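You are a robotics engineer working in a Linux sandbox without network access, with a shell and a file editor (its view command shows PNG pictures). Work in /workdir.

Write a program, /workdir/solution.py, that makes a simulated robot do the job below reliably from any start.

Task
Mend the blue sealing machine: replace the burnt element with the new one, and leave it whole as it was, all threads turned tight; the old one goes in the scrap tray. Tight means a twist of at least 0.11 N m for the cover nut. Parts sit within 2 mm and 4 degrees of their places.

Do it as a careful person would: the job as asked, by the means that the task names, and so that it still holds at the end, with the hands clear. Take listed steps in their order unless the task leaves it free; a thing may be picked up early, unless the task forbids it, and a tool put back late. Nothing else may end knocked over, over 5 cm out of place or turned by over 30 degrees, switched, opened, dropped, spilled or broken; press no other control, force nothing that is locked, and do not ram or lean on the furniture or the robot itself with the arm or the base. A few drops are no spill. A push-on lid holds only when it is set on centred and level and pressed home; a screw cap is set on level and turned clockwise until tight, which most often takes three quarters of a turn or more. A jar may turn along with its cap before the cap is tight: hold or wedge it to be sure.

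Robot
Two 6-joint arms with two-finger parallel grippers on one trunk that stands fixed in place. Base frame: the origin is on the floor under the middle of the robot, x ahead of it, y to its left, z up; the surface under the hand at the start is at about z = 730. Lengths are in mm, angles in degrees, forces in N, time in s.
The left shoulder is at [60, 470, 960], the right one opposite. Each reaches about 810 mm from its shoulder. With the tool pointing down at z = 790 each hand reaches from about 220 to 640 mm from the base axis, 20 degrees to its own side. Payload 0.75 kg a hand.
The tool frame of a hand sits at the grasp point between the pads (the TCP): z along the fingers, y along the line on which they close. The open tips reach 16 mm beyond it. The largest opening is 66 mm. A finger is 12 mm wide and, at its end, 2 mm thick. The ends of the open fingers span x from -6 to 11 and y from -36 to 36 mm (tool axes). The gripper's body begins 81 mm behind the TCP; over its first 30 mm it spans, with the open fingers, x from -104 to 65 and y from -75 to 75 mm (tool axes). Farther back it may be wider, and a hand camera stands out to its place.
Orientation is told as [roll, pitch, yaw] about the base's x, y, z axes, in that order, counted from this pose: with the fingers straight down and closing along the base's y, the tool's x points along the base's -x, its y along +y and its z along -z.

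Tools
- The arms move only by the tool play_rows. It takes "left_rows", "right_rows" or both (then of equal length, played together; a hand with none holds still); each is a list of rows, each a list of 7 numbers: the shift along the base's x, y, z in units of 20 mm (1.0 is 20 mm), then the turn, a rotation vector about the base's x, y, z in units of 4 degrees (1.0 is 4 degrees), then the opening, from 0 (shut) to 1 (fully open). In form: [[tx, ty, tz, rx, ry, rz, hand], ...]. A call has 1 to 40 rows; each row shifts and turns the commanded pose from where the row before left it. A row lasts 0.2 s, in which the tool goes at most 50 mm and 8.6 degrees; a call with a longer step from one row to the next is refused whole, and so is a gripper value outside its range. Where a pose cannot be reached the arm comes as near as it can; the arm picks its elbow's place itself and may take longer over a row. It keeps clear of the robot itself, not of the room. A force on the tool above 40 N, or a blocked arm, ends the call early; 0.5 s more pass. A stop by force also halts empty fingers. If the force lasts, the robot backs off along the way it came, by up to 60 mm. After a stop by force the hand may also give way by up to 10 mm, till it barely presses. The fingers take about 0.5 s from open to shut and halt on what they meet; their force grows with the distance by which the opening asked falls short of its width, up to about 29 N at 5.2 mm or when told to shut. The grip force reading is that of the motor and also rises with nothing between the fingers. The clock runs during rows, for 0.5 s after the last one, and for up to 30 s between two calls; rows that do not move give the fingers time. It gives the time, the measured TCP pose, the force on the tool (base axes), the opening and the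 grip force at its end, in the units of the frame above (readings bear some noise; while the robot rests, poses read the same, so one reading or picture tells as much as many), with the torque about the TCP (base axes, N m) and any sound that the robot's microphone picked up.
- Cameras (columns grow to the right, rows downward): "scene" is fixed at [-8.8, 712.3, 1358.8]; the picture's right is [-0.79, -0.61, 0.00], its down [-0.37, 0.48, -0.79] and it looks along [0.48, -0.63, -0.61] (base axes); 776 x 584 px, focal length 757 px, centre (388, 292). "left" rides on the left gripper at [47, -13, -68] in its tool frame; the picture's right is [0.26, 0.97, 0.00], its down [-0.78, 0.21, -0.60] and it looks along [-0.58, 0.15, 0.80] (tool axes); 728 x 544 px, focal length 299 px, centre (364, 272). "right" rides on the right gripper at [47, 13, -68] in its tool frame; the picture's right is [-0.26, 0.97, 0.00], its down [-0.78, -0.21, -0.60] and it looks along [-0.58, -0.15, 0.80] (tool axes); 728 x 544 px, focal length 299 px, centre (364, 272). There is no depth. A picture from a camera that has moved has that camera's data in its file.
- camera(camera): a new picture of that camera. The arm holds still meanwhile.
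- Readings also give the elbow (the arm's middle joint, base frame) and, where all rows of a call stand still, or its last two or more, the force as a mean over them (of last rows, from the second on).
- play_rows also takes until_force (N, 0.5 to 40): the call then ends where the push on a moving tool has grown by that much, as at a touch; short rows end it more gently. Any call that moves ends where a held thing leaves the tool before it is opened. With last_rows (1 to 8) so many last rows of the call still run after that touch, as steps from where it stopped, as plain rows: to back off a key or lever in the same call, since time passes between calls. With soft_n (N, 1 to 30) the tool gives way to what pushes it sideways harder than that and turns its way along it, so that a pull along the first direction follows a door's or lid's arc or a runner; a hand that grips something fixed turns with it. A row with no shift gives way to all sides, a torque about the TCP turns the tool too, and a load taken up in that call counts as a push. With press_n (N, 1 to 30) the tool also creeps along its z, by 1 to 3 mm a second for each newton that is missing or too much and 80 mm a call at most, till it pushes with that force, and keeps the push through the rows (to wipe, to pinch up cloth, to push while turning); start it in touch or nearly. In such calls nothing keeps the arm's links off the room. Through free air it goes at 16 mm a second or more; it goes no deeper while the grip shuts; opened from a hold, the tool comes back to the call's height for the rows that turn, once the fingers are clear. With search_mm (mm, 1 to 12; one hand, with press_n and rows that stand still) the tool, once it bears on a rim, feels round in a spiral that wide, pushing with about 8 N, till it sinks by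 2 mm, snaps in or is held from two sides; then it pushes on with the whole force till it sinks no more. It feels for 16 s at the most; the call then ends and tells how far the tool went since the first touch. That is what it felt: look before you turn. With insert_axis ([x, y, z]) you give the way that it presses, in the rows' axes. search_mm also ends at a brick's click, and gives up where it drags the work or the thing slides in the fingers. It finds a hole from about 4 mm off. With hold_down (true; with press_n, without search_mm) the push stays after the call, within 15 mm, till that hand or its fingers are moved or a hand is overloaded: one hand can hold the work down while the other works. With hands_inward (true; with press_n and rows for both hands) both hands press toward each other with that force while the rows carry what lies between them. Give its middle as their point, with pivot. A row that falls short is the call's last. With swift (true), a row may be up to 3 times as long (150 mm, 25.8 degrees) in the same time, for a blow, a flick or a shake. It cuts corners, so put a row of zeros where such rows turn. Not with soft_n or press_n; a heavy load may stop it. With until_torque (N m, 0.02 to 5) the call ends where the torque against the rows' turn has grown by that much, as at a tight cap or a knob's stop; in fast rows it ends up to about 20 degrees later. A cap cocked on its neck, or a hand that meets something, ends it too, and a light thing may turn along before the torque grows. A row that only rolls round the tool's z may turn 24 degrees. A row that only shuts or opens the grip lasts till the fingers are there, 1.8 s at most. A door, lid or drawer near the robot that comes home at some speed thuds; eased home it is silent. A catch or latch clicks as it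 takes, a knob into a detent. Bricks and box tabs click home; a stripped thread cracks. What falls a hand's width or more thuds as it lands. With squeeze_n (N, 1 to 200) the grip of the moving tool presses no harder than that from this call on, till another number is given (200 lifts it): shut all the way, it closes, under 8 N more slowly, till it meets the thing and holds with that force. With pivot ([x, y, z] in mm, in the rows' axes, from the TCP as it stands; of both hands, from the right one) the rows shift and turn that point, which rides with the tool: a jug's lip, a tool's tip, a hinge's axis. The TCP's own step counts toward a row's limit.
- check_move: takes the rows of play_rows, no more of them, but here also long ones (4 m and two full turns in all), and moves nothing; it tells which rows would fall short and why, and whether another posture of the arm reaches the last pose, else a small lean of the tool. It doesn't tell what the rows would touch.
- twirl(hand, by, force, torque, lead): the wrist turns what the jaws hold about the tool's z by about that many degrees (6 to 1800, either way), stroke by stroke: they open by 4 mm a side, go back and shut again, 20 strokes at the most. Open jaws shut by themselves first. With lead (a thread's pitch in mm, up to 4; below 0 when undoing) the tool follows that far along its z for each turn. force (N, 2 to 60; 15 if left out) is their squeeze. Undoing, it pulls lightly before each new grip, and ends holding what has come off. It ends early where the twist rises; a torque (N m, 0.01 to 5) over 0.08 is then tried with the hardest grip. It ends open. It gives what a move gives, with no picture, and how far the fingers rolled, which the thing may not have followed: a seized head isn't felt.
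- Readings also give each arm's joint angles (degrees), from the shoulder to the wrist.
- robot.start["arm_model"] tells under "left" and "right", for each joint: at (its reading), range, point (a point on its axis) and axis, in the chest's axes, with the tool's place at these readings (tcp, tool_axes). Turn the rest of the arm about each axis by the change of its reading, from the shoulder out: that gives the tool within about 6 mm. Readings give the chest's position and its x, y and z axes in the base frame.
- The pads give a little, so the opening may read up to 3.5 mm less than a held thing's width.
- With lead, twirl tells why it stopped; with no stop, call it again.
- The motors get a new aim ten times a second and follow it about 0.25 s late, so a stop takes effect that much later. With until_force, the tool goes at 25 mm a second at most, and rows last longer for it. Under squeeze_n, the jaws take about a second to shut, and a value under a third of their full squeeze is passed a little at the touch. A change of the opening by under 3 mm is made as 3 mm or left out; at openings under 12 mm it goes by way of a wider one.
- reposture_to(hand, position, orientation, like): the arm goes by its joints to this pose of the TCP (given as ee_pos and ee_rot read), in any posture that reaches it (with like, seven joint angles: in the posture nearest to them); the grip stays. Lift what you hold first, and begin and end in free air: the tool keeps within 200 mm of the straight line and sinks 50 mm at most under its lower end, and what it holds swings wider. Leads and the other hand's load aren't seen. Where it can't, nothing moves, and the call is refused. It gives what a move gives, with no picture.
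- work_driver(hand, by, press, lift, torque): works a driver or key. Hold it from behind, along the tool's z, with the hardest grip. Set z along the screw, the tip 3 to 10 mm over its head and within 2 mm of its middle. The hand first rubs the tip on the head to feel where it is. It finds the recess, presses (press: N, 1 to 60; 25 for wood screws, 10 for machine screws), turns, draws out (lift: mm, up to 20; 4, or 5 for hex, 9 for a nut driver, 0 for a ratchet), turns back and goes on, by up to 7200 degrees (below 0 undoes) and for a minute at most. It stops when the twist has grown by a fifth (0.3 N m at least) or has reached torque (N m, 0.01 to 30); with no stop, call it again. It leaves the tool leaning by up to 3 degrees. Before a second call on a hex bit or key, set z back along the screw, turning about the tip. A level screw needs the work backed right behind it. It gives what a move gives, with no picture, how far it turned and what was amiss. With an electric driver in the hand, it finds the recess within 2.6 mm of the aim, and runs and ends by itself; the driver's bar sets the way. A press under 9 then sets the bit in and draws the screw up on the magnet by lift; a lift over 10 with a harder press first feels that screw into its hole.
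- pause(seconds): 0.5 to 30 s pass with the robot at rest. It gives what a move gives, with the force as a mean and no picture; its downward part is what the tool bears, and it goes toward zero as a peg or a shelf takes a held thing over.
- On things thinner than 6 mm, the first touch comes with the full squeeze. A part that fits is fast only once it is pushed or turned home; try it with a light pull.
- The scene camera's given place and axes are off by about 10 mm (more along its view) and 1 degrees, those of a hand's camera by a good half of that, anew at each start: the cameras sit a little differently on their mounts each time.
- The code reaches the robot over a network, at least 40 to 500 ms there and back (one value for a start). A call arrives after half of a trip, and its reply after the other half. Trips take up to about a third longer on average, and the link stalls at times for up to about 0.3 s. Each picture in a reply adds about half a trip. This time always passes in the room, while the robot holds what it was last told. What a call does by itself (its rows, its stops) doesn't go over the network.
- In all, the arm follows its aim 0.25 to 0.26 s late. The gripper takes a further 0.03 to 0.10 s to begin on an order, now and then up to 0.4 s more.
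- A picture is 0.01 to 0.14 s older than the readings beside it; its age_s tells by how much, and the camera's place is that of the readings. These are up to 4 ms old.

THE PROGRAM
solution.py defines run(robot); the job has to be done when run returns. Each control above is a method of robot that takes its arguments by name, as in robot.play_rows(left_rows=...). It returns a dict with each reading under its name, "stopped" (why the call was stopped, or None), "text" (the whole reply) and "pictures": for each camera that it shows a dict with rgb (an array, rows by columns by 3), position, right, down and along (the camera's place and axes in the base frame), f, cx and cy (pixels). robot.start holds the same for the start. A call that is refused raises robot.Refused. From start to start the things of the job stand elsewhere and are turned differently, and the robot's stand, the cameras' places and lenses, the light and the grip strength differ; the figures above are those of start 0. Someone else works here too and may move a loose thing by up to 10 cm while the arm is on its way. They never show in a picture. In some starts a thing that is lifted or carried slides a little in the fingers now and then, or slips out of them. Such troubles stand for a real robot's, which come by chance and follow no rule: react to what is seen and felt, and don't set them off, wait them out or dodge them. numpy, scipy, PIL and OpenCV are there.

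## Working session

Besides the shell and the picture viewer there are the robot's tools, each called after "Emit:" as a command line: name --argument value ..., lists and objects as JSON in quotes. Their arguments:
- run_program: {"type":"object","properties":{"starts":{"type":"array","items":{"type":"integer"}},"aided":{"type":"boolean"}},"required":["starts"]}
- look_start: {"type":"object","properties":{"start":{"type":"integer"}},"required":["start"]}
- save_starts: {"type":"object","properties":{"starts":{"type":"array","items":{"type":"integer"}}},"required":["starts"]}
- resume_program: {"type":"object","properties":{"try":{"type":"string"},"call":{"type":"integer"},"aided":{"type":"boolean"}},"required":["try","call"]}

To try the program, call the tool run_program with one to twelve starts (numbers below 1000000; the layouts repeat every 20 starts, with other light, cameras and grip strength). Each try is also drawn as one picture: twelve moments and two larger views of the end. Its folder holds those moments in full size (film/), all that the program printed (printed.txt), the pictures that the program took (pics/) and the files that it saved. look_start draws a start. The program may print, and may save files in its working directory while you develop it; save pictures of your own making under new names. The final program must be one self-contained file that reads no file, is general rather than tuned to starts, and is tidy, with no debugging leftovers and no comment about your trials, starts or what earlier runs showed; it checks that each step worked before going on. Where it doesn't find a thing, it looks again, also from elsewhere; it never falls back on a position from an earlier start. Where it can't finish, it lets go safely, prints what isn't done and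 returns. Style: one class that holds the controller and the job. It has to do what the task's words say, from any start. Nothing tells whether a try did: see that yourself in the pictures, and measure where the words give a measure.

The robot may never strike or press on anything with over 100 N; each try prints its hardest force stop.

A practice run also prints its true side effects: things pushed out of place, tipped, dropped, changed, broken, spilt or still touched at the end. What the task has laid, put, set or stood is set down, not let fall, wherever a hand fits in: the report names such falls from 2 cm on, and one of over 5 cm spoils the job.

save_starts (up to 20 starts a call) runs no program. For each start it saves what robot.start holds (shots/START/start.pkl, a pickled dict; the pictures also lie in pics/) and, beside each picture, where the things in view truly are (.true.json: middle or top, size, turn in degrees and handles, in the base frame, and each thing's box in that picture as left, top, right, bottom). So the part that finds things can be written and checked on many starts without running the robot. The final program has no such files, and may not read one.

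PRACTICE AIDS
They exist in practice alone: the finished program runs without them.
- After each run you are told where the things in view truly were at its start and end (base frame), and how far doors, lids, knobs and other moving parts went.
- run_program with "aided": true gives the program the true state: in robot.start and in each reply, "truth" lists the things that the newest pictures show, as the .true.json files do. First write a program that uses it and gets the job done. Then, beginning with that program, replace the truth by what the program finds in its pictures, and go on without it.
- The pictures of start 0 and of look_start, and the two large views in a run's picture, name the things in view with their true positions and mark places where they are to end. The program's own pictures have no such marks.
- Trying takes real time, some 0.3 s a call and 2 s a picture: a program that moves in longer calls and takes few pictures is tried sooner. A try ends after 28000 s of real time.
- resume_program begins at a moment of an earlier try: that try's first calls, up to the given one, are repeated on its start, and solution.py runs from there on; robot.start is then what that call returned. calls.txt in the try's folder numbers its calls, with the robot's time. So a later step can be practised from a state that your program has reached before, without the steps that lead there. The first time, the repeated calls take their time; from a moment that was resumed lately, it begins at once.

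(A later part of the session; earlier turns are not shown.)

View /tmp/a.png

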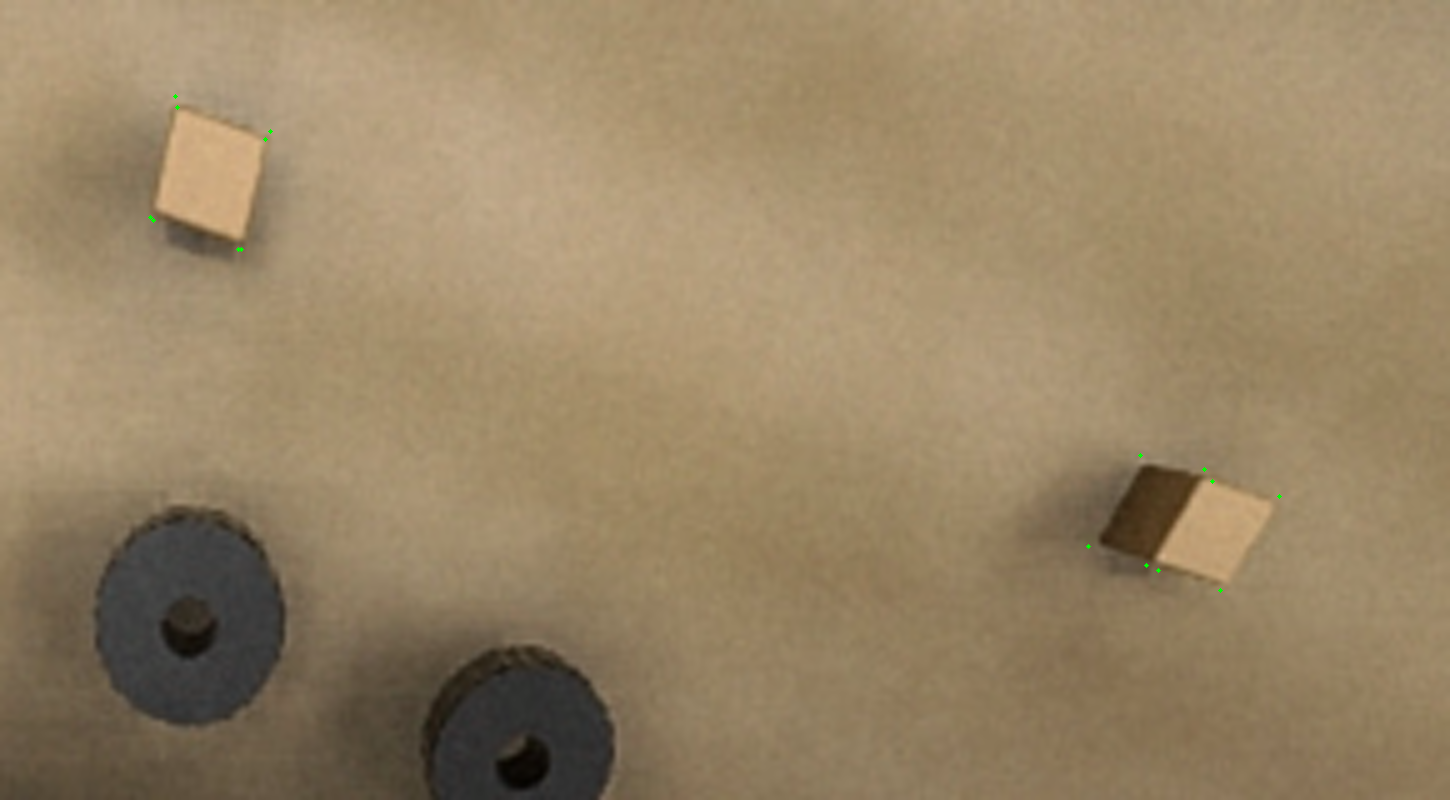

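```bash
cd /workdir; wc -l dev/*.py; cat dev/job.py
```

```text
   15 dev/ba.py
   39 dev/ba1.py
   21 dev/base0.py
    9 dev/crop.py
  150 dev/debug.py
   63 dev/fingerfit.py
  841 dev/job.py
   23 dev/kin.py
   37 dev/lk.py
    4 dev/m0.py
   18 dev/m1.py
    3 dev/m2.py
   27 dev/m3.py
   24 dev/m4.py
  137 dev/model.py
    9 dev/mont.py
   65 dev/tools.py
  330 dev/vis.py
   27 dev/zoom.py
 1842 total


class Mender:
    """Replaces the sealer's element with one arm, guided by that arm's hand camera.

    Poses form a tree: each body has a pose in its carrier, which is the board, the sealer or the tool.
    A lost part has no carrier; its pose tells where on the board it was last.
    """

    def __init__(self, robot):
        self.robot = robot
        self.now = dict(robot.start)
        self.hand = None
        self.opening = 66.0
        self.replies = ""
        self.todo = list(STEPS)
        self.rooms = {}
        self.absent = set()
        self.offsets = np.zeros(6)
        self.gains = np.ones(3, np.float32)
        self.level = np.eye(4)
        self.poses = {"board": np.eye(4), "sealer": np.eye(4)}
        self.carriers = {"sealer": "board", "camera": "tool", **dict.fromkeys(FINGERS, "tool")}
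        for name in (*NUTS, *CAPS, "cover", OLD):
            self.poses[name], self.carriers[name] = HOMES[name], "sealer"

    # ---- where things are ----

    def layout(self, steps=None):
        """The poses of the tool and of all bodies in the board's frame, each after its trial step."""
        steps = steps or {}
        local = {name: pose @ nudge(steps[name]) if name in steps else pose for name, pose in self.poses.items()}
        tool = self.forward(self.angles + self.offsets + steps.get("joints", 0))[0]
        placed = {"board": np.eye(4), "tool": inverse(local["board"]) @ tool}
        for name, carrier in self.carriers.items():
            placed[name] = placed[carrier] @ local[name]
        return placed

    def where(self, name):
        return self.layout()[name]

    def attach(self, name, carrier, pose=None):
        pose = self.where(name) if pose is None else pose
        self.poses[name], self.carriers[name] = inverse(self.where(carrier)) @ pose, carrier

    def lose(self, name):
        self.poses[name] = self.where(name)
        del self.carriers[name]

    def bodies(self):
        return [name for name in self.carriers if name != "camera"]

    def holding(self):
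        return next((name for name in HOMES if self.carriers.get(name) == "tool"), None)

    def over(self, point, yaw=0.0):
        """The tool pointing down at a point of the sealer's frame."""
        return self.where("sealer") @ upright(point, yaw)

    def off_home(self, name):
        """How far a part is from its place on the sealer."""
        return (inverse(self.where("sealer")) @ self.where(name))[:3, 3] - HOMES[name][:3, 3]

    def lies(self, name):
        """Whether a part lies flat on the bare board."""
        return abs(self.where(name)[2, 3]) < 3 and tilt_of(self.where(name)) < 3

    def standing(self, but):
        """The solid shapes on the board with their poses, but for those of one body."""
        layout = self.layout()
        return [(shape, layout[name]) for name in self.bodies() if name != but and self.carriers[name] != "tool"
                for shape in SHAPES[kind(name)] if shape["hides"]]

    def ground(self, places, but=None, margin=0.0):
        """The height of what stands on the board at places, or within a margin of them."""
        heights = np.zeros(places.shape[:-1])
        for shape, pose in self.standing(but):
            axes = turn((0, 0, yaw_of(pose)))
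            corners, turned = apply(pose, shape["corners"]) @ axes, places[..., :2] @ axes[:2, :2]
            within = (turned > corners.min(0)[:2] - margin) & (turned < corners.max(0)[:2] + margin)
            heights = np.maximum(heights, within.all(-1) * corners[:, 2].max())
        return heights

    def clearance(self, pose, name):
        """The least distance between other things and the hand when it comes to a pose to grip a part."""
        points = apply(pose, hand_points(GRIPS[kind(name)][2]))
        return min((apply(inverse(place), points) @ shape["planes"][:, :3].T + shape["planes"][:, 3]).max(1).min()
                   for shape, place in self.standing(name))

    def safe_height(self, route):
        """The least height of the tool at which the hand and its load pass over everything along a route."""
        held = self.holding()
        points = np.vstack([hand_points(66)[::3], hand_points(20)[::3]])
        if held:
            points = np.vstack([points, apply(self.poses[held], rim(*half_size(held), 0))])
        poses = [between(a, b, share) for a, b in zip(route, route[1:]) for share in np.linspace(0, 1, 25)]
        places = np.array([apply(raised(pose, -pose[2, 3]), points) for pose in poses])
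        return max((self.ground(places, margin=15) - places[..., 2]).max() + 15, TRAVEL_Z)

    # ---- the arm ----

    def use_hand(self, hand):
        self.hand, self.spin = hand, 1 if hand == "left" else -1
        model = self.robot.start["arm_model"][hand]
        chest = np.array(self.robot.start["chest position"])
        self.rest = np.array(model["at"])[JOINTS]
        self.ranges = np.array(model["range"])[JOINTS]
        self.pivots = np.array(model["point"])[JOINTS] + chest
        self.axes = unit(np.array(model["axis"])[JOINTS])
        self.home = frame(model["tcp"] + chest, Rotation.from_matrix(np.array(model["tool_axes"]).T).as_matrix())
        mount = Rotation.from_euler("ZYX", (90 - 14.85 * self.spin, 0, -36.62), degrees=True)
        self.poses["camera"] = frame((47.5, -12.5 * self.spin, -68), mount.as_matrix())
        self.read()
        self.aim, self.lag = self.angles + SAG, STILL

    def forward(self, angles):
        """The tool's pose in the base frame at these joint angles, and the joints' axes and pivots."""
        pose, axes, pivots = np.eye(4), [], []
        for axis, pivot, rotation in zip(self.axes, self.pivots, turn(self.axes * (angles - self.rest)[:, None])):
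            axes.append(pose[:3, :3] @ axis)
            pivots.append(apply(pose, pivot))
            pose = pose @ frame(pivot - rotation @ pivot, rotation)
        return pose @ self.home, np.array(axes), np.array(pivots)

    def jacobian(self, angles):
        pose, axes, pivots = self.forward(angles)
        return np.vstack([np.radians(np.cross(axes, pose[:3, 3] - pivots).T), axes.T])

    def solve(self, pose, angles):
        for _ in range(60):
            change = np.linalg.solve(self.jacobian(angles), gap(self.forward(angles)[0], pose))
            angles = angles + change * min(1, 15 / max(np.abs(change).max(), 1e-9))
            if np.abs(change).max() < 1e-4:
                return angles
        raise RuntimeError("a pose is out of reach")

    def angles_for(self, pose, near):
        """The joint readings at which the tool truly has this pose on the board."""
        angles = self.solve(self.poses["board"] @ pose, near + self.offsets) - self.offsets
        return angles - WRIST * 360 * np.round(angles[5] / 360)

    def radius(self, places):
        """Level distance of places on the board from the shoulder."""
        return np.linalg.norm(places[..., :2] - apply(inverse(self.poses["board"]), self.pivots[0])[:2], axis=-1)

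    def within_reach(self, pose):
        shoulder = apply(inverse(self.poses["board"]), self.pivots[0])
        radius = self.radius(pose[:3, 3])
        return frame((pose[:3, 3] - shoulder) * (1, 1, 0) * (np.clip(radius, *REACH) / radius - 1)) @ pose

    def sense(self, reading):
        return self.now[f"{self.hand}_{reading}"]

    def read(self):
        axes = Rotation.from_euler("xyz", self.sense("ee_rot"), degrees=True).as_matrix() @ DOWN
        self.angles = self.solve(frame(self.sense("ee_pos"), axes), np.array(self.sense("joint angles"))[JOINTS])
        for finger, side in FINGERS.items():
            self.poses[finger] = frame((0, side * self.sense("width") / 2, 0))

    def steer(self, aims, rest=2, **options):
        """Commands these joint angles, a row each; tells why the robot stopped, if it did."""
        poses = [self.forward(aim)[0] for aim in [self.aim, *aims]]
        steps = [gap(a, b) for a, b in zip(poses, poses[1:])] + [STILL] * rest
        rows = [[*(step / (20, 20, 20, 4, 4, 4)).tolist(), self.opening / 66] for step in steps]
        bias, self.aim = self.aim - self.angles - self.lag, [self.aim, *aims][-1]
        for first in range(0, len(rows), 40):
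            self.now.update(self.robot.play_rows(**{self.hand + "_rows": rows[first:first + 40]}, **options))
            self.replies += self.now["text"]
            self.read()
            if self.now["stopped"]:
                self.aim, bias = self.angles, SAG
                break
        self.lag = np.clip(self.aim - self.angles - bias, -FRICTION, FRICTION)
        return self.now["stopped"]

    def follow(self, path, **options):
        """Drives the joints along a path, leading each one by its dead band."""
        bias, lag, aims = self.aim - self.angles - self.lag, self.lag, []
        for last, angles in zip([self.angles, *path], path):
            change = angles - last
            lag = lag + (np.sign(change) * FRICTION - lag) * np.minimum(np.abs(change) / 0.06, 1)
            aims.append(angles + bias + lag)
        stopped = self.steer(aims, **options)
        if not stopped:
            self.lag = np.clip(lag + path[-1] - self.angles, -FRICTION, FRICTION)
        return stopped

    def path_through(self, poses, pace):
        """Joint angles for straight moves of the tool through poses, at most about pace mm a row."""
        path, start = [self.angles], self.where("tool")
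        for pose in poses:
            first = end = path[-1]
            for share in (0.25, 0.5, 0.75, 1.0):
                end = self.angles_for(between(start, pose, share), end)
            if abs(end[5]) > 172:
                end[5] = np.sign(end[5]) * 172
            step = gap(start, pose)
            swing = abs(end[0] - first[0]) + abs(end[5] - first[5]) + np.linalg.norm(step[3:5])
            count = int(np.ceil(1.4 * max(np.linalg.norm(step[:3]) / pace, swing / 6.5, 0.1)))
            for t in np.arange(1, count + 1) / count:
                share = t - np.sin(2 * np.pi * t) / (4 * np.pi)
                angles = self.angles_for(between(start, pose, share), path[-1])
                path.append(np.r_[angles[:5], first[5] + share * (end[5] - first[5])])
            start = pose
        return path[1:]

    def move(self, *poses, pace=25.0):
        """A move through free air."""
        stopped = self.follow(self.path_through(poses, pace))
        self.aim = self.angles + SAG + np.clip(self.aim - self.angles - SAG, -FRICTION - 0.2, FRICTION + 0.2)
        if stopped:
            raise RuntimeError(f"a move was {stopped}")
        if np.linalg.norm(gap(self.where("tool"), poses[-1])[:3]) > 30:
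            raise RuntimeError("a move fell short")

    def reach(self, pose, pace=3.0, **options):
        """A move that may meet something: the soft joints then press by what is left of the way."""
        return self.follow(self.path_through([pose], pace), **options)

    def press(self, force):
        """Leads the joints so that the tool pushes down with about this force; 0 lets it rest."""
        lead = self.jacobian(self.angles)[2] * -force * np.degrees(1) ** 2 / 1000 / STIFFNESS
        self.steer([self.angles + SAG + lead])
        self.lag = np.clip(self.aim - self.angles - SAG, -FRICTION, FRICTION)

    def roll(self, by, pace=22.0, **options):
        """Turns the wrist alone; above 0 is anticlockwise from above."""
        count = int(np.ceil(abs(by) / pace))
        return self.steer([self.aim + WRIST * self.spin * by * (k + 1) / count for k in range(count)], **options)

    def settle(self, pose, within=(1, 1, 1), tries=4):
        """Moves again and again until the tool is at a pose, to within so many mm along its own axes."""
        for _ in range(tries):
            miss = gap(np.eye(4), inverse(pose) @ self.where("tool"))
            if (np.abs(miss) < (*within, 0.8, 0.8, 0.8)).all():
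                return
            self.move(pose)

    def travel(self, pose, opening=None):
        """Goes up, across by the lowest clear route, and down to a pose."""
        start = self.where("tool")
        if np.linalg.norm(gap(start, pose) * (1, 1, 0, 1, 1, 1)) < 12 and opening is None:
            return self.move(pose)
        corners = [self.within_reach(frame((a[0, 3], b[1, 3], 0), between(start, pose, 0.5)[:3, :3]))
                   for a, b in ((start, pose), (pose, start))]
        route = min([[start, pose], *([start, corner, pose] for corner in corners)], key=self.safe_height)
        height = self.safe_height(route)
        route = [raised(stop, max(height - stop[2, 3], 0)) for stop in route]
        if opening is not None and opening != self.opening:
            if start[2, 3] < height - 15:
                self.move(route[0])
            self.opening = opening
        self.move(*route, pose)

    def grip(self, opening, squeeze=None):
        self.opening = opening
        self.steer([], rest=3, **({"squeeze_n": squeeze} if squeeze else {}))

    # ---- seeing ----

    def picture(self, camera=None):
        camera = camera or self.hand
        picture = self.robot.camera(camera=camera)["pictures"][camera]
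        axes = Rotation.from_matrix(np.array([picture[key] for key in ("right", "down", "along")]).T).as_matrix()
        rgb = picture["rgb"].astype(np.float32) * self.gains
        return {"rgb": rgb, "soft": cv2.GaussianBlur(rgb, (0, 0), 1.2), "pose": frame(picture["position"], axes),
                "f": picture["f"], "centre": np.array([picture["cx"], picture["cy"]]) - 0.5,
                "size": np.array(rgb.shape[1::-1])}

    def owner(self, name, doubts):
        """The doubted pose that a body's outline tells about, if any."""
        if name in doubts:
            return name
        if name in FINGERS:
            return "camera" if "camera" in doubts else None
        return "sealer" if self.carriers[name] == "sealer" and "sealer" in doubts else None

    def shapes(self, name, wanted):
        """A body's shapes; those whose outlines are not wanted, or are covered, only hide others."""
        mounted = {part for part, carrier in self.carriers.items() if carrier == "sealer"}
        if name != "sealer" and name not in mounted:
            mounted = set()
        return [shape if wanted and not mounted.intersection(shape["under"]) else {**shape, "colour": None}
                for shape in SHAPES[kind(name)]]

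    def fit_view(self, view, doubts, covariance=None, reaches=(6, 4, 3)):
        """Steps for the doubted poses that fit a hand picture, their covariance, and the outlines expected and found."""
        names = self.bodies()
        owners = [self.owner(name, doubts) for name in names]
        bodies = [self.shapes(name, owner) for name, owner in zip(names, owners)]
< truncated lines 312-519 >
...0] + 3).all() and (angles < self.ranges[:, 1] - 3).all()
            return min(self.clearance(grasp, name), 2.5) + 100 * (free and abs(angles[5]) < 165)
        return int(np.argmax([merit(grasp) for grasp in self.grasps(name, pose)]))

    def approach(self, name):
        """Brings the open fingers round a part, looking again and again on the way."""
        guide = "sealer" if self.carriers[name] == "sealer" else name
        self.locate(guide)
        which = self.best_grasp(name, self.where(name))
        self.travel(backed(self.grasps(name, self.where(name))[which], 25), GRIPS[kind(name)][2])
        for height in (14, 0, None):
            self.look(guide)
            if guide in self.absent:
                raise RuntimeError(f"the {guide} is not where it was")
            grasp = self.grasps(name, self.where(name))[which]
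            if height == 0 and kind(name) in STRIPS and grasp[2, 3] < TIP + 5:
                self.reach(grasp)
                self.press(4)
            elif height is not None:
                self.settle(backed(grasp, height), (1, 1, 1.5 if height else 1), tries=3)

    def pick(self, name):
        self.approach(name)
        pose, width = self.where(name), GRIPS[kind(name)][1]
        self.grip(0, 200)
        if not width - 3.5 < self.sense("width") < width + 1.5:
            self.lose(name)
            raise RuntimeError(f"the fingers missed the {name}")
        tool, carrier = self.where("tool"), self.carriers[name]
        self.attach(name, "tool", pose @ flat((0, 0, 0), yaw_of(inverse(pose) @ tool) + 90 * (kind(name) not in ROUND)))
        self.poses[name][1, 3] = 0
        self.follow(self.path_through([raised(tool, height) for height in (4, 9, 16)], 3))
        self.check_hold()
        if name in NUTS and carrier == "sealer":
            self.look()
        if "sealer" in self.absent or gap(tool, self.where("tool"))[2] < 4:
            self.reach(tool)
            self.release(name, carrier, pose)
            raise RuntimeError(f"the {name} does not come free")

    def dropped(self):
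        """Tells whether the held part has left the fingers; it is then lost."""
        name = self.holding()
        if name and self.sense("width") < GRIPS[kind(name)][1] - 4:
            self.lose(name)
            self.poses[name][2, 3] = self.ground(self.poses[name][:3, 3])
            return True
        return False

    def check_hold(self):
        if self.dropped():
            raise RuntimeError("a part slipped out of the fingers")

    def look_in_hand(self, name):
        """Sees how the held part sits in the fingers, also if it has slid or swung."""
        self.check_hold()
        view = self.picture()
        if not self.look(name, view=view):
            ways = (0,) if kind(name) in ROUND else (0, -12, 12, -24, 24)
            poses = [frame((slide, 0, TIP), turn((0, swing, 0))) @ frame((0, 0, -TIP)) @ self.poses[name]
                     for slide in ways for swing in ways]
            share, pose = self.best_fit(name, "tool", poses, SLIPPED[kind(name)], view)
            if share > 0.55:
                self.poses[name] = pose
                self.look(name, view=view)

    def carrying(self, name, pose):
        """The tool pose that brings the held part to a pose."""
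        return pose @ inverse(self.poses[name])

    def put(self, name):
        """Sets the held part down in its room."""
        room = self.rooms[name]
        self.travel(raised(self.carrying(name, room), 18))
        self.look_in_hand(name)
        tool = self.carrying(name, room)
        tool = raised(tool, max(room[2, 3] + TIP - tool[2, 3], 0))
        self.settle(raised(tool, 6), (2, 2, 1.5), tries=2)
        self.check_hold()
        self.reach(raised(tool, -2))
        self.release(name, "board", room)

    def release(self, name, carrier, pose):
        self.press(0)
        self.grip(GRIPS[kind(name)][2])
        self.attach(name, carrier, pose)
        self.move(raised(self.where("tool"), 22), pace=8)

    def seat_pose(self, name, height, shift=(0, 0)):
        """The tool pose that holds a part over its place on the sealer, its underside at a height."""
        yaw = -90 if name == CAPS[1] else 0
        return self.carrying(name, self.where("sealer") @ flat((*(HOMES[name][:2, 3] + shift), height), yaw))

    def insert(self, name):
        """Sets the held part on its pins: a light touch, then nudges until they slip into its holes."""
        entry, seat = SEATS[kind(name)]

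        def height():
            return self.off_home(name)[2] + HOMES[name][2, 3]

        self.travel(self.seat_pose(name, entry + 12))
        for attempt in range(10):
            self.look_in_hand(name)
            if "sealer" in self.absent:
                raise RuntimeError("the sealer is not where it was")
            shift = apply(flat((0, 0, 0), 137.5 * attempt), (0.7 * np.sqrt(attempt), 0, 0))[:2]
            self.settle(self.seat_pose(name, entry + 3, shift), (1.3, 1.3, 2.5), tries=3)
            self.reach(self.seat_pose(name, entry - 4, shift), pace=2)
            for _ in range(6):
                self.check_hold()
                if height() < entry - 3.2:
                    self.reach(self.seat_pose(name, seat - 1.5, self.off_home(name)[:2]), pace=2)
                    if height() < seat + 2:
                        return
                else:
                    self.reach(self.seat_pose(name, height() - 1.2, shift), pace=2)
            self.press(0)
            self.move(raised(self.where("tool"), entry + 9 - height()), pace=3)
        raise RuntimeError(f"the {name} does not go on")

    # ---- the nuts ----

    def rise(self, nut):
        return self.off_home(nut)[2]

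    def on_stud(self, nut):
        return np.linalg.norm(self.off_home(nut)[:2]) < 3 and abs(self.rise(nut)) < THREAD + 4

    def nut_grasp(self, nut, yaw=0.0, deep=False):
        """The tool round a nut on its stud: clear of the cover's ridge, or deep with the nut amid the pads."""
        tips = PLATE + 8 if deep else max(RIDGE_TOP + 1.3, PLATE + self.rise(nut) + 7)
        return self.over((*HOMES[nut][:2, 3], tips + TIP), yaw) @ frame((-2.3 if deep else -1.0, 0, 0))

    def off_axis(self, nut):
        return np.linalg.norm(gap(self.where("tool"), self.where(nut))[:2])

    def wrist_for(self, pose):
        return self.angles_for(pose, self.angles * (1 - WRIST))[5]

    def straddle(self, nut, pose):
        """Brings the open fingers round a nut: from above, unless they are there already."""
        swing = self.spin * (self.wrist_for(pose) - self.angles[5])
        if abs(swing) > 95:
            self.roll(swing)
        if self.off_axis(nut) > 3 and gap(pose, self.where("tool"))[2] > 8:
            self.settle(raised(pose, self.where(nut)[2, 3] + 21 + TIP - pose[2, 3]), (2, 1.5, 2))
        self.settle(pose, (1.1, 1.5, 1), tries=6)

    def let_nut_go(self, nut, opening):
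        """Opens the fingers; if they have crept off the nut's axis, lifts them clear of it."""
        self.press(0)
        self.grip(opening)
        if self.off_axis(nut) > 4.5:
            self.move(raised(self.where("tool"), 18), pace=8)

    def see_nut(self, nut):
        """Looks at a nut between the open fingers, and so at how high it stands."""
        self.poses[nut] = raised(HOMES[nut], self.rise(nut))
        self.roll(self.spin * (self.wrist_for(self.nut_grasp(nut)) - self.angles[5]))
        if self.look(nut, (0, 0.5, 1, 0, 0, 0)):
            return
        self.locate("sealer")
        self.travel(raised(self.nut_grasp(nut), 15), 30.0)
        if not self.look(nut, (0, 0.5, 3, 0, 0, 0)):
            self.lose(nut)
            raise RuntimeError(f"the {nut} is not on its stud")

    def stroke(self, nut, by, behind):
        """Spins a free nut. The grip is light, so that the sealer is not dragged, but firmer if the nut is behind."""
        yaw = -self.spin * self.wrist_for(self.nut_grasp(nut)) - by / 2
        self.straddle(nut, self.nut_grasp(nut, yaw))
        self.grip(0, 8 + 5 * float(np.clip(behind - 1, 0, 2)))
        self.press(5.5)
        self.roll(by)
        self.let_nut_go(nut, 30.0)
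        self.see_nut(nut)

    def wrench(self, nut, by, pace, **options):
        """Turns a nut a little with the hardest grip; tells whether the torque stopped it."""
        self.straddle(nut, self.nut_grasp(nut, -by / 2, deep=True))
        self.grip(0, 200)
        if self.sense("width") < GRIPS["nut"][1] - 3.5:
            raise RuntimeError(f"the fingers missed the {nut}")
        self.press(0)
        stopped = self.roll(by, pace, **options)
        self.let_nut_go(nut, 27.0)
        return "torque" in (stopped or "")

    def go_to_nut(self, nut):
        self.locate("sealer")
        self.travel(raised(self.nut_grasp(nut), 15), 30.0)
        self.see_nut(nut)

    def unscrew(self, nut):
        self.attach(nut, "sealer")
        self.go_to_nut(nut)
        spun = self.rise(nut) - 0.6
        if spun < 1:
            self.wrench(nut, 70, 6)
            self.move(self.nut_grasp(nut))
            self.grip(30.0)
            spun = 0
        for _ in range(12):
            self.stroke(nut, STROKE, spun - self.rise(nut))
            spun += 0.9 * PITCH
            if spun > THREAD and self.rise(nut) > THREAD - (0.7 if spun > THREAD + 1 else 0):
                return
        raise RuntimeError(f"the {nut} does not come loose")

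    def tighten(self, nut):
        """Spins a nut down to just above its seat, then turns it till the torque rises and the pads slip."""
        if self.on_stud(nut) and (self.carriers[nut] == "sealer" or self.rise(nut) < THREAD - 1.5):
            self.attach(nut, "sealer")
            self.go_to_nut(nut)
        else:
            self.pick(nut)
            self.insert(nut)
            self.let_nut_go(nut, 30.0)
            self.attach(nut, "sealer", self.where("sealer") @ raised(HOMES[nut], THREAD))
            self.see_nut(nut)
        expected = self.rise(nut)
        while self.rise(nut) > 1.3:
            if expected < -4:
                self.lose(nut)
                raise RuntimeError(f"the {nut} does not go down")
            self.stroke(nut, -min(STROKE, 360 * (self.rise(nut) - 0.8) / PITCH), self.rise(nut) - max(expected, 1))
            expected -= 0.9 * PITCH
        self.grip(27.0)
        if not any(self.wrench(nut, -80, 3, until_torque=TIGHT) for _ in range(9)):
            raise RuntimeError(f"the {nut} does not get tight")
        for _ in range(2):
            self.wrench(nut, -24, 1)
        self.move(raised(self.where("tool"), 20), pace=8)
        self.check_home(nut)

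    # ---- the job ----

    def check_home(self, name):
        """Looks from above whether a part sits in its place."""
        self.attach(name, "sealer", self.where("sealer") @ HOMES[name])
        place = apply(self.where("sealer"), HOMES[name][:3, 3] * (0, 0.5, 0))
        for yaw in (0, -45):
            if self.look(name, SEATED[kind(name)], self.view_from(place, TRAVEL_Z, yaw)):
                if abs(self.off_home(name)[2]) < 2:
                    return
        self.lose(name)
        raise RuntimeError(f"the {name} does not sit in its place")

    def park(self, name):
        """Takes a part off the sealer and sets it down on the board."""
        if not self.lies(name):
            self.rooms[name] = self.find_room(name)
            if name in NUTS and self.on_stud(name):
                self.unscrew(name)
            self.pick(name)
            self.put(name)
            if not self.look(name):
                self.locate(name)
        if not self.lies(name):
            raise RuntimeError(f"the {name} does not lie on the board")

    def in_tray(self, name):
        self.locate("tray")
        self.rooms[name] = self.where("tray") @ frame((0, 0, 4))
        if self.carriers[name] == "board":
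            self.locate(name)
        ends = apply(inverse(self.where("tray")) @ self.where(name), dots((0,), (-98, 98), 0))
        return (np.abs(ends) < (36, 125, 9)).all()

    def scrap(self, name):
        if not self.in_tray(name):
            self.pick(name)
            self.in_tray(name)
            self.put(name)
            if not self.in_tray(name):
                raise RuntimeError(f"the {name} is not in the tray")

    def fit(self, name):
        """Takes a part up and sets it on its pins; a cap is pressed till it snaps."""
        if name == "cover" and self.lies(name):
            self.travel(self.over((0, 20, 135), -90), 66.0)
            if not self.look():
                self.locate("sealer")
        if name == NEW:
            self.rooms.setdefault(name, self.where(name))
        self.pick(name)
        self.replies = ""
        self.insert(name)
        for force in (14, 20, 26) if name in CAPS else ():
            self.press(force)
            if "snap" in self.replies:
                break
        self.release(name, "sealer", self.where("sealer") @ HOMES[name])
        self.check_home(name)
        if name in CAPS and "snap" not in self.replies:
            raise RuntimeError(f"the {name} did not snap on")

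    def inspect(self, name):
        self.scrap(OLD)
        self.locate(name)
        view = self.picture()
        for part in (*NUTS, *CAPS, "cover"):
            if not self.look(part, SEATED[kind(part)], view):
                self.check_home(part)

    def recover(self):
        """After a mishap: lifts the hand clear, sets down what it holds and finds what is lost."""
        if not self.hand:
            return
        self.dropped()
        self.press(0)
        if not self.holding() and self.opening == 0:
            self.grip(min(self.sense("width") + 8, 66))
        tool = self.where("tool")
        self.reach(raised(tool, max(TRAVEL_Z - tool[2, 3], 0)), pace=10)
        if not self.dropped() and self.holding():
            self.put(self.holding())
        for name in HOMES:
            if name in self.poses and name not in self.carriers:
                self.locate(name)

    def attempt(self, action, *arguments):
        """Does something; gives what went wrong, if anything."""
        try:
            action(*arguments)
        except (RuntimeError, ValueError, self.robot.Refused) as mishap:
            return str(mishap)
        return None

    def run(self):
        mishaps = []
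        while self.todo and len(mishaps) < 6:
            step, name = self.todo[0]
            mishap = (mishaps and self.attempt(self.recover)) or self.attempt(getattr(self, step), name)
            if mishap:
                mishaps.append(mishap)
            else:
                mishaps, self.todo = [], self.todo[1:]
        if self.todo:
            self.attempt(self.recover)
            print(f"Stopped because {mishaps[-1]}. Not done:", "; ".join(" ".join(step) for step in self.todo))
        else:
            self.attempt(self.travel, self.over((-20, 0, 240)))
            print("The sealer is mended.")
```

```bash
cd /workdir; cat dev/model.py; cat dev/debug.py; cat dev/m0.py dev/m4.py dev/build.sh
```

```text
# The sealer's frame lies on the work board under the middle of its body, y away from the hinge, z up.
# A part's frame lies in the middle of its underside, y along its length.
BOARD_Z = 740.0
DECK, PLATE, BED, STRIP = 57.0, 59.0, 63.0, 67.0
RIDGE_TOP, STUD_TOP, POST_TOP = 70.0, 71.5, 75.0
THREAD, PITCH = 6.0, 1.0
STUDS = [(-28.0, 42.0), (28.0, -42.0)]
POSTS = [(0.0, 88.0), (0.0, -88.0)]
NUTS, CAPS, ELEMENTS = ("nut 1", "nut 2"), ("cap 1", "cap 2"), ("old element", "new element")
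OLD, NEW = ELEMENTS
HOMES = {**{nut: frame((*stud, PLATE)) for nut, stud in zip(NUTS, STUDS)},
         **{cap: frame((*post, STRIP)) for cap, post in zip(CAPS, POSTS)},
         "cover": frame((0, 0, DECK)), OLD: frame((0, 0, BED)), NEW: frame((0, 0, BED))}

BODY = box((-40, -135, 0), (40, 135, DECK), 4)
EYELETS = [lathe([(5.75, 3.9), (5.75, 4)], post, 24) for post in POSTS]
TIP = 16.0
FINGER_END = np.array([(-2.15, 0.26, TIP), (7.75, 0.26, TIP), (8.15, 1.5, TIP), (-2.15, 1.5, TIP),
                       (-5.45, 0.26, -14), (10.25, 0.26, -14), (14.45, 13.75, -14), (-5.45, 13.75, -14)])
FINGER_ROOT = np.array([*FINGER_END[4:], (-20, 0.26, -60), (15, 0.26, -60), (27, 36, -45), (-11, 36, -45)])
FINGER_LINK = np.array(box((-14, 8, -70), (12, 62, -24)))
FINGERS = {"finger 0": -1, "finger 1": 1}
SHAPES = {
    "sealer": [
        solid(BODY, "blue", lambda x, y, z: (z > 8) & (abs(y) > 75)),
        solid(BODY, "blue", lambda x, y, z: (z > 8) & (abs(y) <= 75), hides=False, under=("cover",)),
        solid(box((-21, -137, DECK), (21, -115, 109))),
        solid(box((-16, -365, 86), (16, -115, 116))),
        solid(box((-8, -325, 110), (8, -180, 134))),
        solid(box((-51, -102, 18), (-40, -78, 42))),
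        solid(box((-4.3, -98, BED - 1), (4.3, 98, BED)), "not blue", under=ELEMENTS),
        *(solid(lathe([(2.4, BED), (2.4, 72), (1.3, POST_TOP)], post, 20), "brown", lambda x, y, z: z > BED + 1,
                under=ELEMENTS, spacing=1) for post in POSTS),
        *(solid(lathe([(3, DECK), (3, STUD_TOP - 0.7), (2.3, STUD_TOP)], stud, 20), "not blue",
                lambda x, y, z: z > DECK + 3, under=("cover",), spacing=1) for stud in STUDS)],
    "nut": [solid(lathe([(10.75, 4.8), (11.15, 5.3), (11.15, 16.3), (10.75, 17)]), "any"),
            solid(lathe([(3.1, 16.9), (3.1, 17)], sides=20), "dark", hides=False, spacing=1)],
    "cap": [solid(lathe([(7.65, 0), (7.97, 13.7), (7.1, 15)]), "red")],
    "cover": [
        solid(box((-38, -70, 0), (38, 70, 2)), "grey", lambda x, y, z: (abs(x) > 13) & (abs(x) < 35)),
        solid(box((-38, -70, 0), (38, 70, 2)), "grey", lambda x, y, z: abs(x) > 37, hides=False, under=("cover",)),
        solid(box((-11, -70, 2), (11, 70, RIDGE_TOP - DECK)), "brown", lambda x, y, z: (z > 12.9) & (abs(y) < 69)),
        *(solid(lathe([(3.8, 0.9), (3.8, 1.1)], stud, 24), "any", hides=False, under=("cover",), spacing=1)
          for stud in STUDS)],
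    "old": [solid(box((-7, -98, 0), (7, 98, 4)), "dark", under=(OLD,)),
            *(solid(eyelet, "yellow", hides=False, under=CAPS, spacing=1) for eyelet in EYELETS)],
    "new": [solid(box((-7, -98, 0), (7, 98, 4)), "grey"),
            *(solid(eyelet, "yellow", hides=False, under=CAPS, spacing=1.5) for eyelet in EYELETS),
            *(solid(lathe([(2.85, 3.9), (2.85, 4)], post, 20), "dark", hides=False, under=(NEW,), spacing=0.7)
              for post in POSTS)],
    "tray": [solid([p for x in (-30, 30) for y in (-115, 115) for p in lathe([(10, 0), (10, 22)], (x, y), 16)],
                   "yellow", lambda x, y, z: z > 21, hides=False),
             solid(box((-35, -120, 0), (35, 120, 4)))],
    **{finger: [solid(FINGER_END * (1, side, 1), "dark", lambda x, y, z: (z > -13.9) & ((x > 0) | (abs(y) < 0.3))),
                solid(FINGER_ROOT * (1, side, 1)), solid(FINGER_LINK * (1, side, 1))] for finger, side in FINGERS.items()},
}
MARKS = {
    "whole sealer": [("blue", dots((-30, -18, 18, 30), (-105, -85, 80, 95, 110, 125), DECK)),
                     ("blue", dots((-12, 12), (-135, -150, -165, -180), 100)),
                     ("not blue", dots((-20, 0, 20), (-50, -25, 0, 25, 50), 65) + dots((0,), (230, 260), 65)),
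                     ("red", dots((0,), (-88, 88), 78))],
    "sealer": [("blue", dots((-34, -20, 20, 34), (-108, -90, 80, 104, 128), DECK)), ("not blue", rim(50, 145, DECK))],
    "nut": [("grey", lathe([(7, 17)], sides=12)), ("not grey", lathe([(21, 17)], sides=16))],
    "cap": [("red", lathe([(4, 15)], sides=8)), ("not red", lathe([(17, 15)], sides=16))],
    "cover": [("grey", dots((-33, -18, 18, 33), range(-64, 65, 16), 2)), ("not grey", rim(45, 77, 2)),
              ("brown", dots((-6, 6), range(-64, 65, 16), 13))],
    "old": [("dim", dots((-3, 3), range(-75, 76, 15), 4)), ("not dim", rim(13, 105, 4)),
            ("yellow", dots((-4, 4), (-88, 88), 4))],
    "new": [("grey", dots((-3, 3), range(-75, 76, 15), 4)), ("not grey", dots((-13, 13), range(-90, 91, 20), 4)),
            ("grey", dots((-3, 3), (-78, 78), 4)), ("not grey", dots((-3, 3), (-104, -88, 88, 104), 4))],
    "tray": [("yellow", rim(32, 117, 20)), ("not yellow", rim(50, 135, 20))],
}
WOOD = np.array([168.0, 148.0, 112.0])
TWINS = {name: other for pair in (NUTS, CAPS, ELEMENTS) for name, other in (pair, pair[::-1])}

# For each kind of part: the grasp point in its frame, its width and the opening to come with.
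GRIPS = {"nut": ((2, 0, 22), 22.5, 32), "cap": ((0, 0, 19), 16, 27), "cover": ((0, 0, 21), 22, 34),
         "old": ((0, 0, 13.5), 14, 26), "new": ((0, 48, 13.5), 14, 26)}
# Heights of a part's underside: where it meets the tips of its pins, and where it comes to rest on them.
SEATS = {"nut": (STUD_TOP - 0.8, PLATE + THREAD), "cap": (POST_TOP, STRIP), "cover": (STUD_TOP, DECK), "new": (POST_TOP, BED)}
STROKE, TIGHT = 334.0, 0.12
TRAVEL_Z = 145.0
REACH = (260.0, 560.0)
LOOKOUTS = [(-90, 60), (-10, 240), (-110, -330), (-110, -130), (-110, 260), (70, 100), (70, -150)]
STEPS = [("calibrate", "arm"), ("locate", "tray"), ("locate", NEW),
         *(("park", name) for name in (*NUTS, "cover", *CAPS)), ("scrap", OLD),
         *(("fit", name) for name in (NEW, *CAPS, "cover")), *(("tighten", nut) for nut in NUTS), ("inspect", "sealer")]

# The arm: which of the seven readings are joints, and per joint its dead band (degrees),
# the lead that bears the arm's weight (degrees) and its stiffness (N m a radian).
DOWN = np.diag([-1.0, 1.0, -1.0])
JOINTS = [0, 1, 3, 4, 5, 6]
FRICTION = np.array([0.22, 0.65, 0.35, 0.25, 0.12, 0.42])
SAG = np.array([0.0, -0.68, -0.5, 0.0, 0.0, 0.0])
STIFFNESS = np.array([43.0, 265.0, 250.0, 10.0, 37.0, 10.4])
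WRIST = np.eye(6)[5]
STILL = np.zeros(6)

# How far a body may be from where it is believed to be: mm along, and degrees about, its own axes.
LEVEL = (0, 0, 1.2, 0.3, 0.3, 0)
SLID = (2.5, 2.5, 0, 0, 0, 1.0)
ROUND = ("nut", "cap")
STRIPS = ("old", "new")
LOOSE = {**dict.fromkeys(ROUND, (3, 3, 0.3, 0, 0, 0)), **dict.fromkeys(STRIPS, (3, 3, 1, 0, 0, 1.5)),
         "cover": (3, 3, 0.3, 0, 0, 1.5), "tray": (4, 4, 0.3, 0, 0, 2), "sealer": SLID}
ASKEW = {**dict.fromkeys(STRIPS, (3, 3, 2, 1.5, 0, 1.5)), "cover": (3, 3, 2, 1.5, 1.5, 1.5)}
HELD = {**dict.fromkeys(ROUND, (2, 0.3, 1, 0, 0, 0)), **dict.fromkeys((*STRIPS, "cover"), (0.5, 2, 1, 1, 0.3, 0.5))}
SLIPPED = {**dict.fromkeys(ROUND, (5, 0, 4, 0, 4, 0)), **dict.fromkeys((*STRIPS, "cover"), (0, 5, 3, 4, 0, 0))}
SEATED = {"nut": (0.3, 0.3, 2, 0, 0, 0), "cap": (0.3, 0.3, 2, 0, 0, 0), "cover": (1, 1, 1, 0.5, 0.5, 0.6),
          "new": (0.4, 0.4, 1, 1, 0, 0.2)}
# The ways in which a thing that is sought may lie: how high over the ground, and how far from that it may be.
LYING = {**dict.fromkeys(ROUND, [(0, (4, 4, 5, 0, 0, 0))]),
         **dict.fromkeys(STRIPS, [(0, (4, 6, 2, 0, 0, 2)), (14, (4, 6, 2, 0, 0, 2)), (5, (4, 6, 8, 4, 0, 2))]),
         **dict.fromkeys(("tray", "sealer"), [(0, (6, 6, 0, 0, 0, 2))]),
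         "cover": [(0, (6, 6, 2, 0, 0, 3)), (0, (6, 6, 8, 5, 5, 3))]}


def kind(name):
    return name if name in SHAPES else name.split()[0]


def upright(position, yaw=0.0):
    """Pose of the tool pointing straight down."""
    return flat(position, yaw) @ frame(axes=DOWN)


def half_size(name):
    return np.abs(SHAPES[kind(name)][0]["corners"][:, :2]).max(0)


def hand_points(opening):
    """Points over the fingers and the gripper's body, in the tool's frame."""
    finger = np.vstack([corners[:4] + share * (corners[4:] - corners[:4]) + (0, opening / 2, 0)
                        for corners in (FINGER_END, FINGER_ROOT) for share in np.linspace(0, 1, 9)])
    return np.vstack([finger, finger * (1, -1, 1), dots(np.linspace(-104, 65, 12), np.linspace(-75, 75, 11), -81)])


import os as _os
import pickle as _pickle
import traceback as _traceback
from PIL import Image as _Image
np.set_printoptions(precision=2, suppress=True, linewidth=200)
_log = None


def log(*a):
    global _log
    _log = _log or open("log.txt", "w", buffering=1)
    print(*a, file=_log)


class Counted:
    def __init__(self, robot, calls=0):
        self._robot, self.calls, self.start, self.Refused = robot, calls, robot.start, robot.Refused
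        self.truth = {}

    def __getattr__(self, name):
        def call(**k):
            self.calls += 1
            reply = getattr(self._robot, name)(**k)
            if reply.get("truth"):
                self.truth = reply["truth"]
            skip = ("stops so far", "t:", "left_", "right_", "chest", "left joints", "right joints")
            text = " | ".join(l for l in reply["text"].split("\n") if l.strip() and not l.startswith(skip))
            if text and name != "camera":
                log(f"   [{self.calls}] {text[:300]}")
            return reply
        return call


def draw(view, bodies, placed, scale=2):
    image = cv2.resize(view["rgb"], None, fx=scale, fy=scale, interpolation=cv2.INTER_CUBIC).clip(0, 255).astype(np.uint8)
    scene = [(s, p) for b, p in zip(bodies, placed) for s in b]
    for shape, pose in scene:
        if shape["colour"]:
            for p in outline(view, shape, pose, scene)[1]:
                cv2.circle(image, tuple(np.rint(((p + .5) * scale - .5) * 16).astype(int)), 10, (0, 255, 0), -1, cv2.LINE_AA, 4)
    return image


class Dev(Mender):
    shots = 0
    trace = False

    def __init__(self, robot, state=None):
        if state is None:
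            super().__init__(Counted(robot))
        else:
            d = _pickle.load(open("/workdir/runs/" + state + ".pkl", "rb"))
            self.__dict__.update(d["state"])
            self.robot = Counted(robot, d.get("calls", 0))
            Dev.shots = d.get("shots", 0)
            self.__dict__.setdefault("rooms", {})
            self.__dict__.setdefault("absent", set())
            self.ranges = np.array(robot.start["arm_model"][self.hand]["range"])[JOINTS] if "arm_model" in robot.start else np.array([[-175, 175], [-104, 70], [2, 178], [-175, 175], [-105, 126], [-175, 175]])
            self.todo = [t for t in self.todo if not (t[0] == "fit" and t[1] in NUTS)]

    def truth(self, name):
        return [t["centre"] + [t["yaw"], t["tilt"]] for t in self.robot.truth if name in t["name"] and "yaw" in t and "centre" in t]

    def say(self, tag=""):
        tool = self.where("tool")
        rel = inverse(self.where("sealer")) @ tool
        log(f"{tag} [{self.robot.calls}] t={self.now['t']} p={rel[:3, 3]} yaw={yaw_of(rel):.1f} tilt={np.degrees(rel[:2, 2])} F={self.sense('contact_force')} M={self.sense('moment')} w={self.sense('width')} g={self.sense('gripper_force')} lag={self.aim - self.angles - SAG}")

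    def steer(self, aims, rest=2, **options):
        stopped = super().steer(aims, rest, **options)
        if "sealer" in self.poses and hasattr(self, "angles"):
            self.say("      .")
        return stopped

    def state(self):
        state = {k: v for k, v in self.__dict__.items() if k not in ("robot", "now", "replies")}
        state["replies"] = ""
        state["now"] = {k: v for k, v in self.now.items() if k not in ("pictures", "truth")}
        return state

    def dump(self, name, **more):
        _pickle.dump({"state": self.state(), "calls": self.robot.calls, "shots": Dev.shots, **more}, open(name + ".pkl", "wb"))

    def checkpoint(self, name):
        self.dump(name)
        log("== checkpoint", name, self.robot.calls, self.now["t"])

    def keep(self, view, **more):
        Dev.shots += 1
        slim = {k: v for k, v in view.items() if k not in ("rgb", "soft")}
        jpg = cv2.imencode(".jpg", view["rgb"].clip(0, 255).astype(np.uint8), [cv2.IMWRITE_JPEG_QUALITY, 96, cv2.IMWRITE_JPEG_SAMPLING_FACTOR, cv2.IMWRITE_JPEG_SAMPLING_FACTOR_444])[1]
        self.dump(f"look{Dev.shots:03d}", view=slim, jpg=jpg, truth=self.robot.truth, **more)

    quiet = False

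    def fit_view(self, view, doubts, covariance=None, reaches=(6, 4, 3)):
        steps, covariance, outlines = super().fit_view(view, doubts, covariance, reaches)
        if not Dev.quiet:
            layout = self.layout(steps)
            self.keep(view, doubts=doubts, x=np.ravel(list(steps.values())), placed=[inverse(layout["camera"]) @ layout[n] for n in self.bodies()])
            log(f"look {Dev.shots} [{self.robot.calls}]", " ".join(f"{n}:{share_found(*outlines[n]):.2f}/{outlines[n][0].sum():.0f}{s[np.array(doubts[n]) > 0]}" for n, s in steps.items()))
        return steps, covariance, outlines

    def best_fit(self, name, carrier, poses, doubt, view):
        Dev.quiet = True
        best = super().best_fit(name, carrier, poses, doubt, view)
        Dev.quiet = False
        pose = best[1] if best[1] is None else self.where(carrier) @ best[1]
        self.keep(view, spot=(name, (best[0], pose)))
        log(f"spot {Dev.shots} [{self.robot.calls}] {name} in {carrier} of {len(poses)} {best[0]:.2f}", pose is not None and f"{pose[:3, 3]} yaw {yaw_of(pose):.1f} tilt {tilt_of(pose):.1f}")
        return best

    def sight_sealer(self, *a):
        r = super().sight_sealer(*a)
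        log("sight", r[0], r[1][:3, 3], yaw_of(r[1]))
        return r

    def truths(self):
        short = {"new element": "new", "non-stick cover": "cover", "terminal cap": "cap", "cover nut": "nut", "burnt element": "old", "blue sealing machine": "sealer", "scrap tray": "tray"}
        return " ".join(f"{short[t['name']]}({','.join(str(int(v)) for v in t['centre'])};{t['yaw']:.0f};{t['tilt']:.0f})" for t in self.robot.truth if t["name"] in short and "yaw" in t and "centre" in t)

    def attempt(self, action, *arguments):
        def wrapped(*a):
            try:
                action(*a)
            except Exception as mishap:
                self.mishaps = getattr(self, "mishaps", 0) + 1
                log("== MISHAP", action.__name__, a, repr(mishap), " <- ".join(f.name for f in _traceback.extract_tb(mishap.__traceback__)[::-1]))
                log("   truth", self.truths())
                print(f"mishap t={self.now['t']:.0f} call {self.robot.calls}", action.__name__, *[x for x in a if isinstance(x, str)], str(mishap)[:90])
                self.checkpoint(f"mishap{self.mishaps}")
                raise
        result = super().attempt(wrapped, *arguments)
        if not result and self.todo and action.__name__ == self.todo[0][0]:
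            log("   truth", self.truths())
            todo, self.todo = self.todo, self.todo[1:]
            self.checkpoint("_".join(todo[0]).replace(" ", ""))
            self.todo = todo
        return result

    def see_nut(self, nut):
        super().see_nut(nut)
        log(f"   rise {self.rise(nut):.2f}", self.truth("cover nut"), self.truth("blue"))

    def wrench(self, nut, by, pace, **options):
        result = super().wrench(nut, by, pace, **options)
        log("   wrench", by, result, apply(inverse(self.where("tool")), self.where(nut)[:3, 3]))
        return result


def run(robot):
    Dev(robot).run()


def resumed(robot):
    import glob
    for f in glob.glob("/workdir/runs/*/*.pkl"):
        if "/look" in f or not any(w in f for w in WANT):
            continue
        d = _pickle.load(open(f, "rb"))
        now = d["state"]["now"]
        if abs(now["t"] - robot.start["t"]) < 3 and np.linalg.norm(np.subtract(now[d["state"]["hand"] + "_ee_pos"], robot.start[d["state"]["hand"] + "_ee_pos"])) < 2:
            print("resumed", f)
            return Dev(robot, f[len("/workdir/runs/"):-4])
    raise SystemExit("no checkpoint")


WANT = ["030_start8/mishap1.", "031_start30/mishap1.", "031_start27/mishap1.", "031_start27/park_nut2."]


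def run(robot):
    d = resumed(robot)
    d.rooms["cover"] = flat((-104, -388, 0))
    d.todo = d.todo[:1]
    d.attempt(d.recover)
    d.run()
#!/bin/bash
# build.sh main.py : solution.py = library + debug wrapper + main
cd /workdir; cat dev/vis.py dev/model.py dev/job.py dev/debug.py $1 > solution.py; python3 -m py_compile solution.py
```

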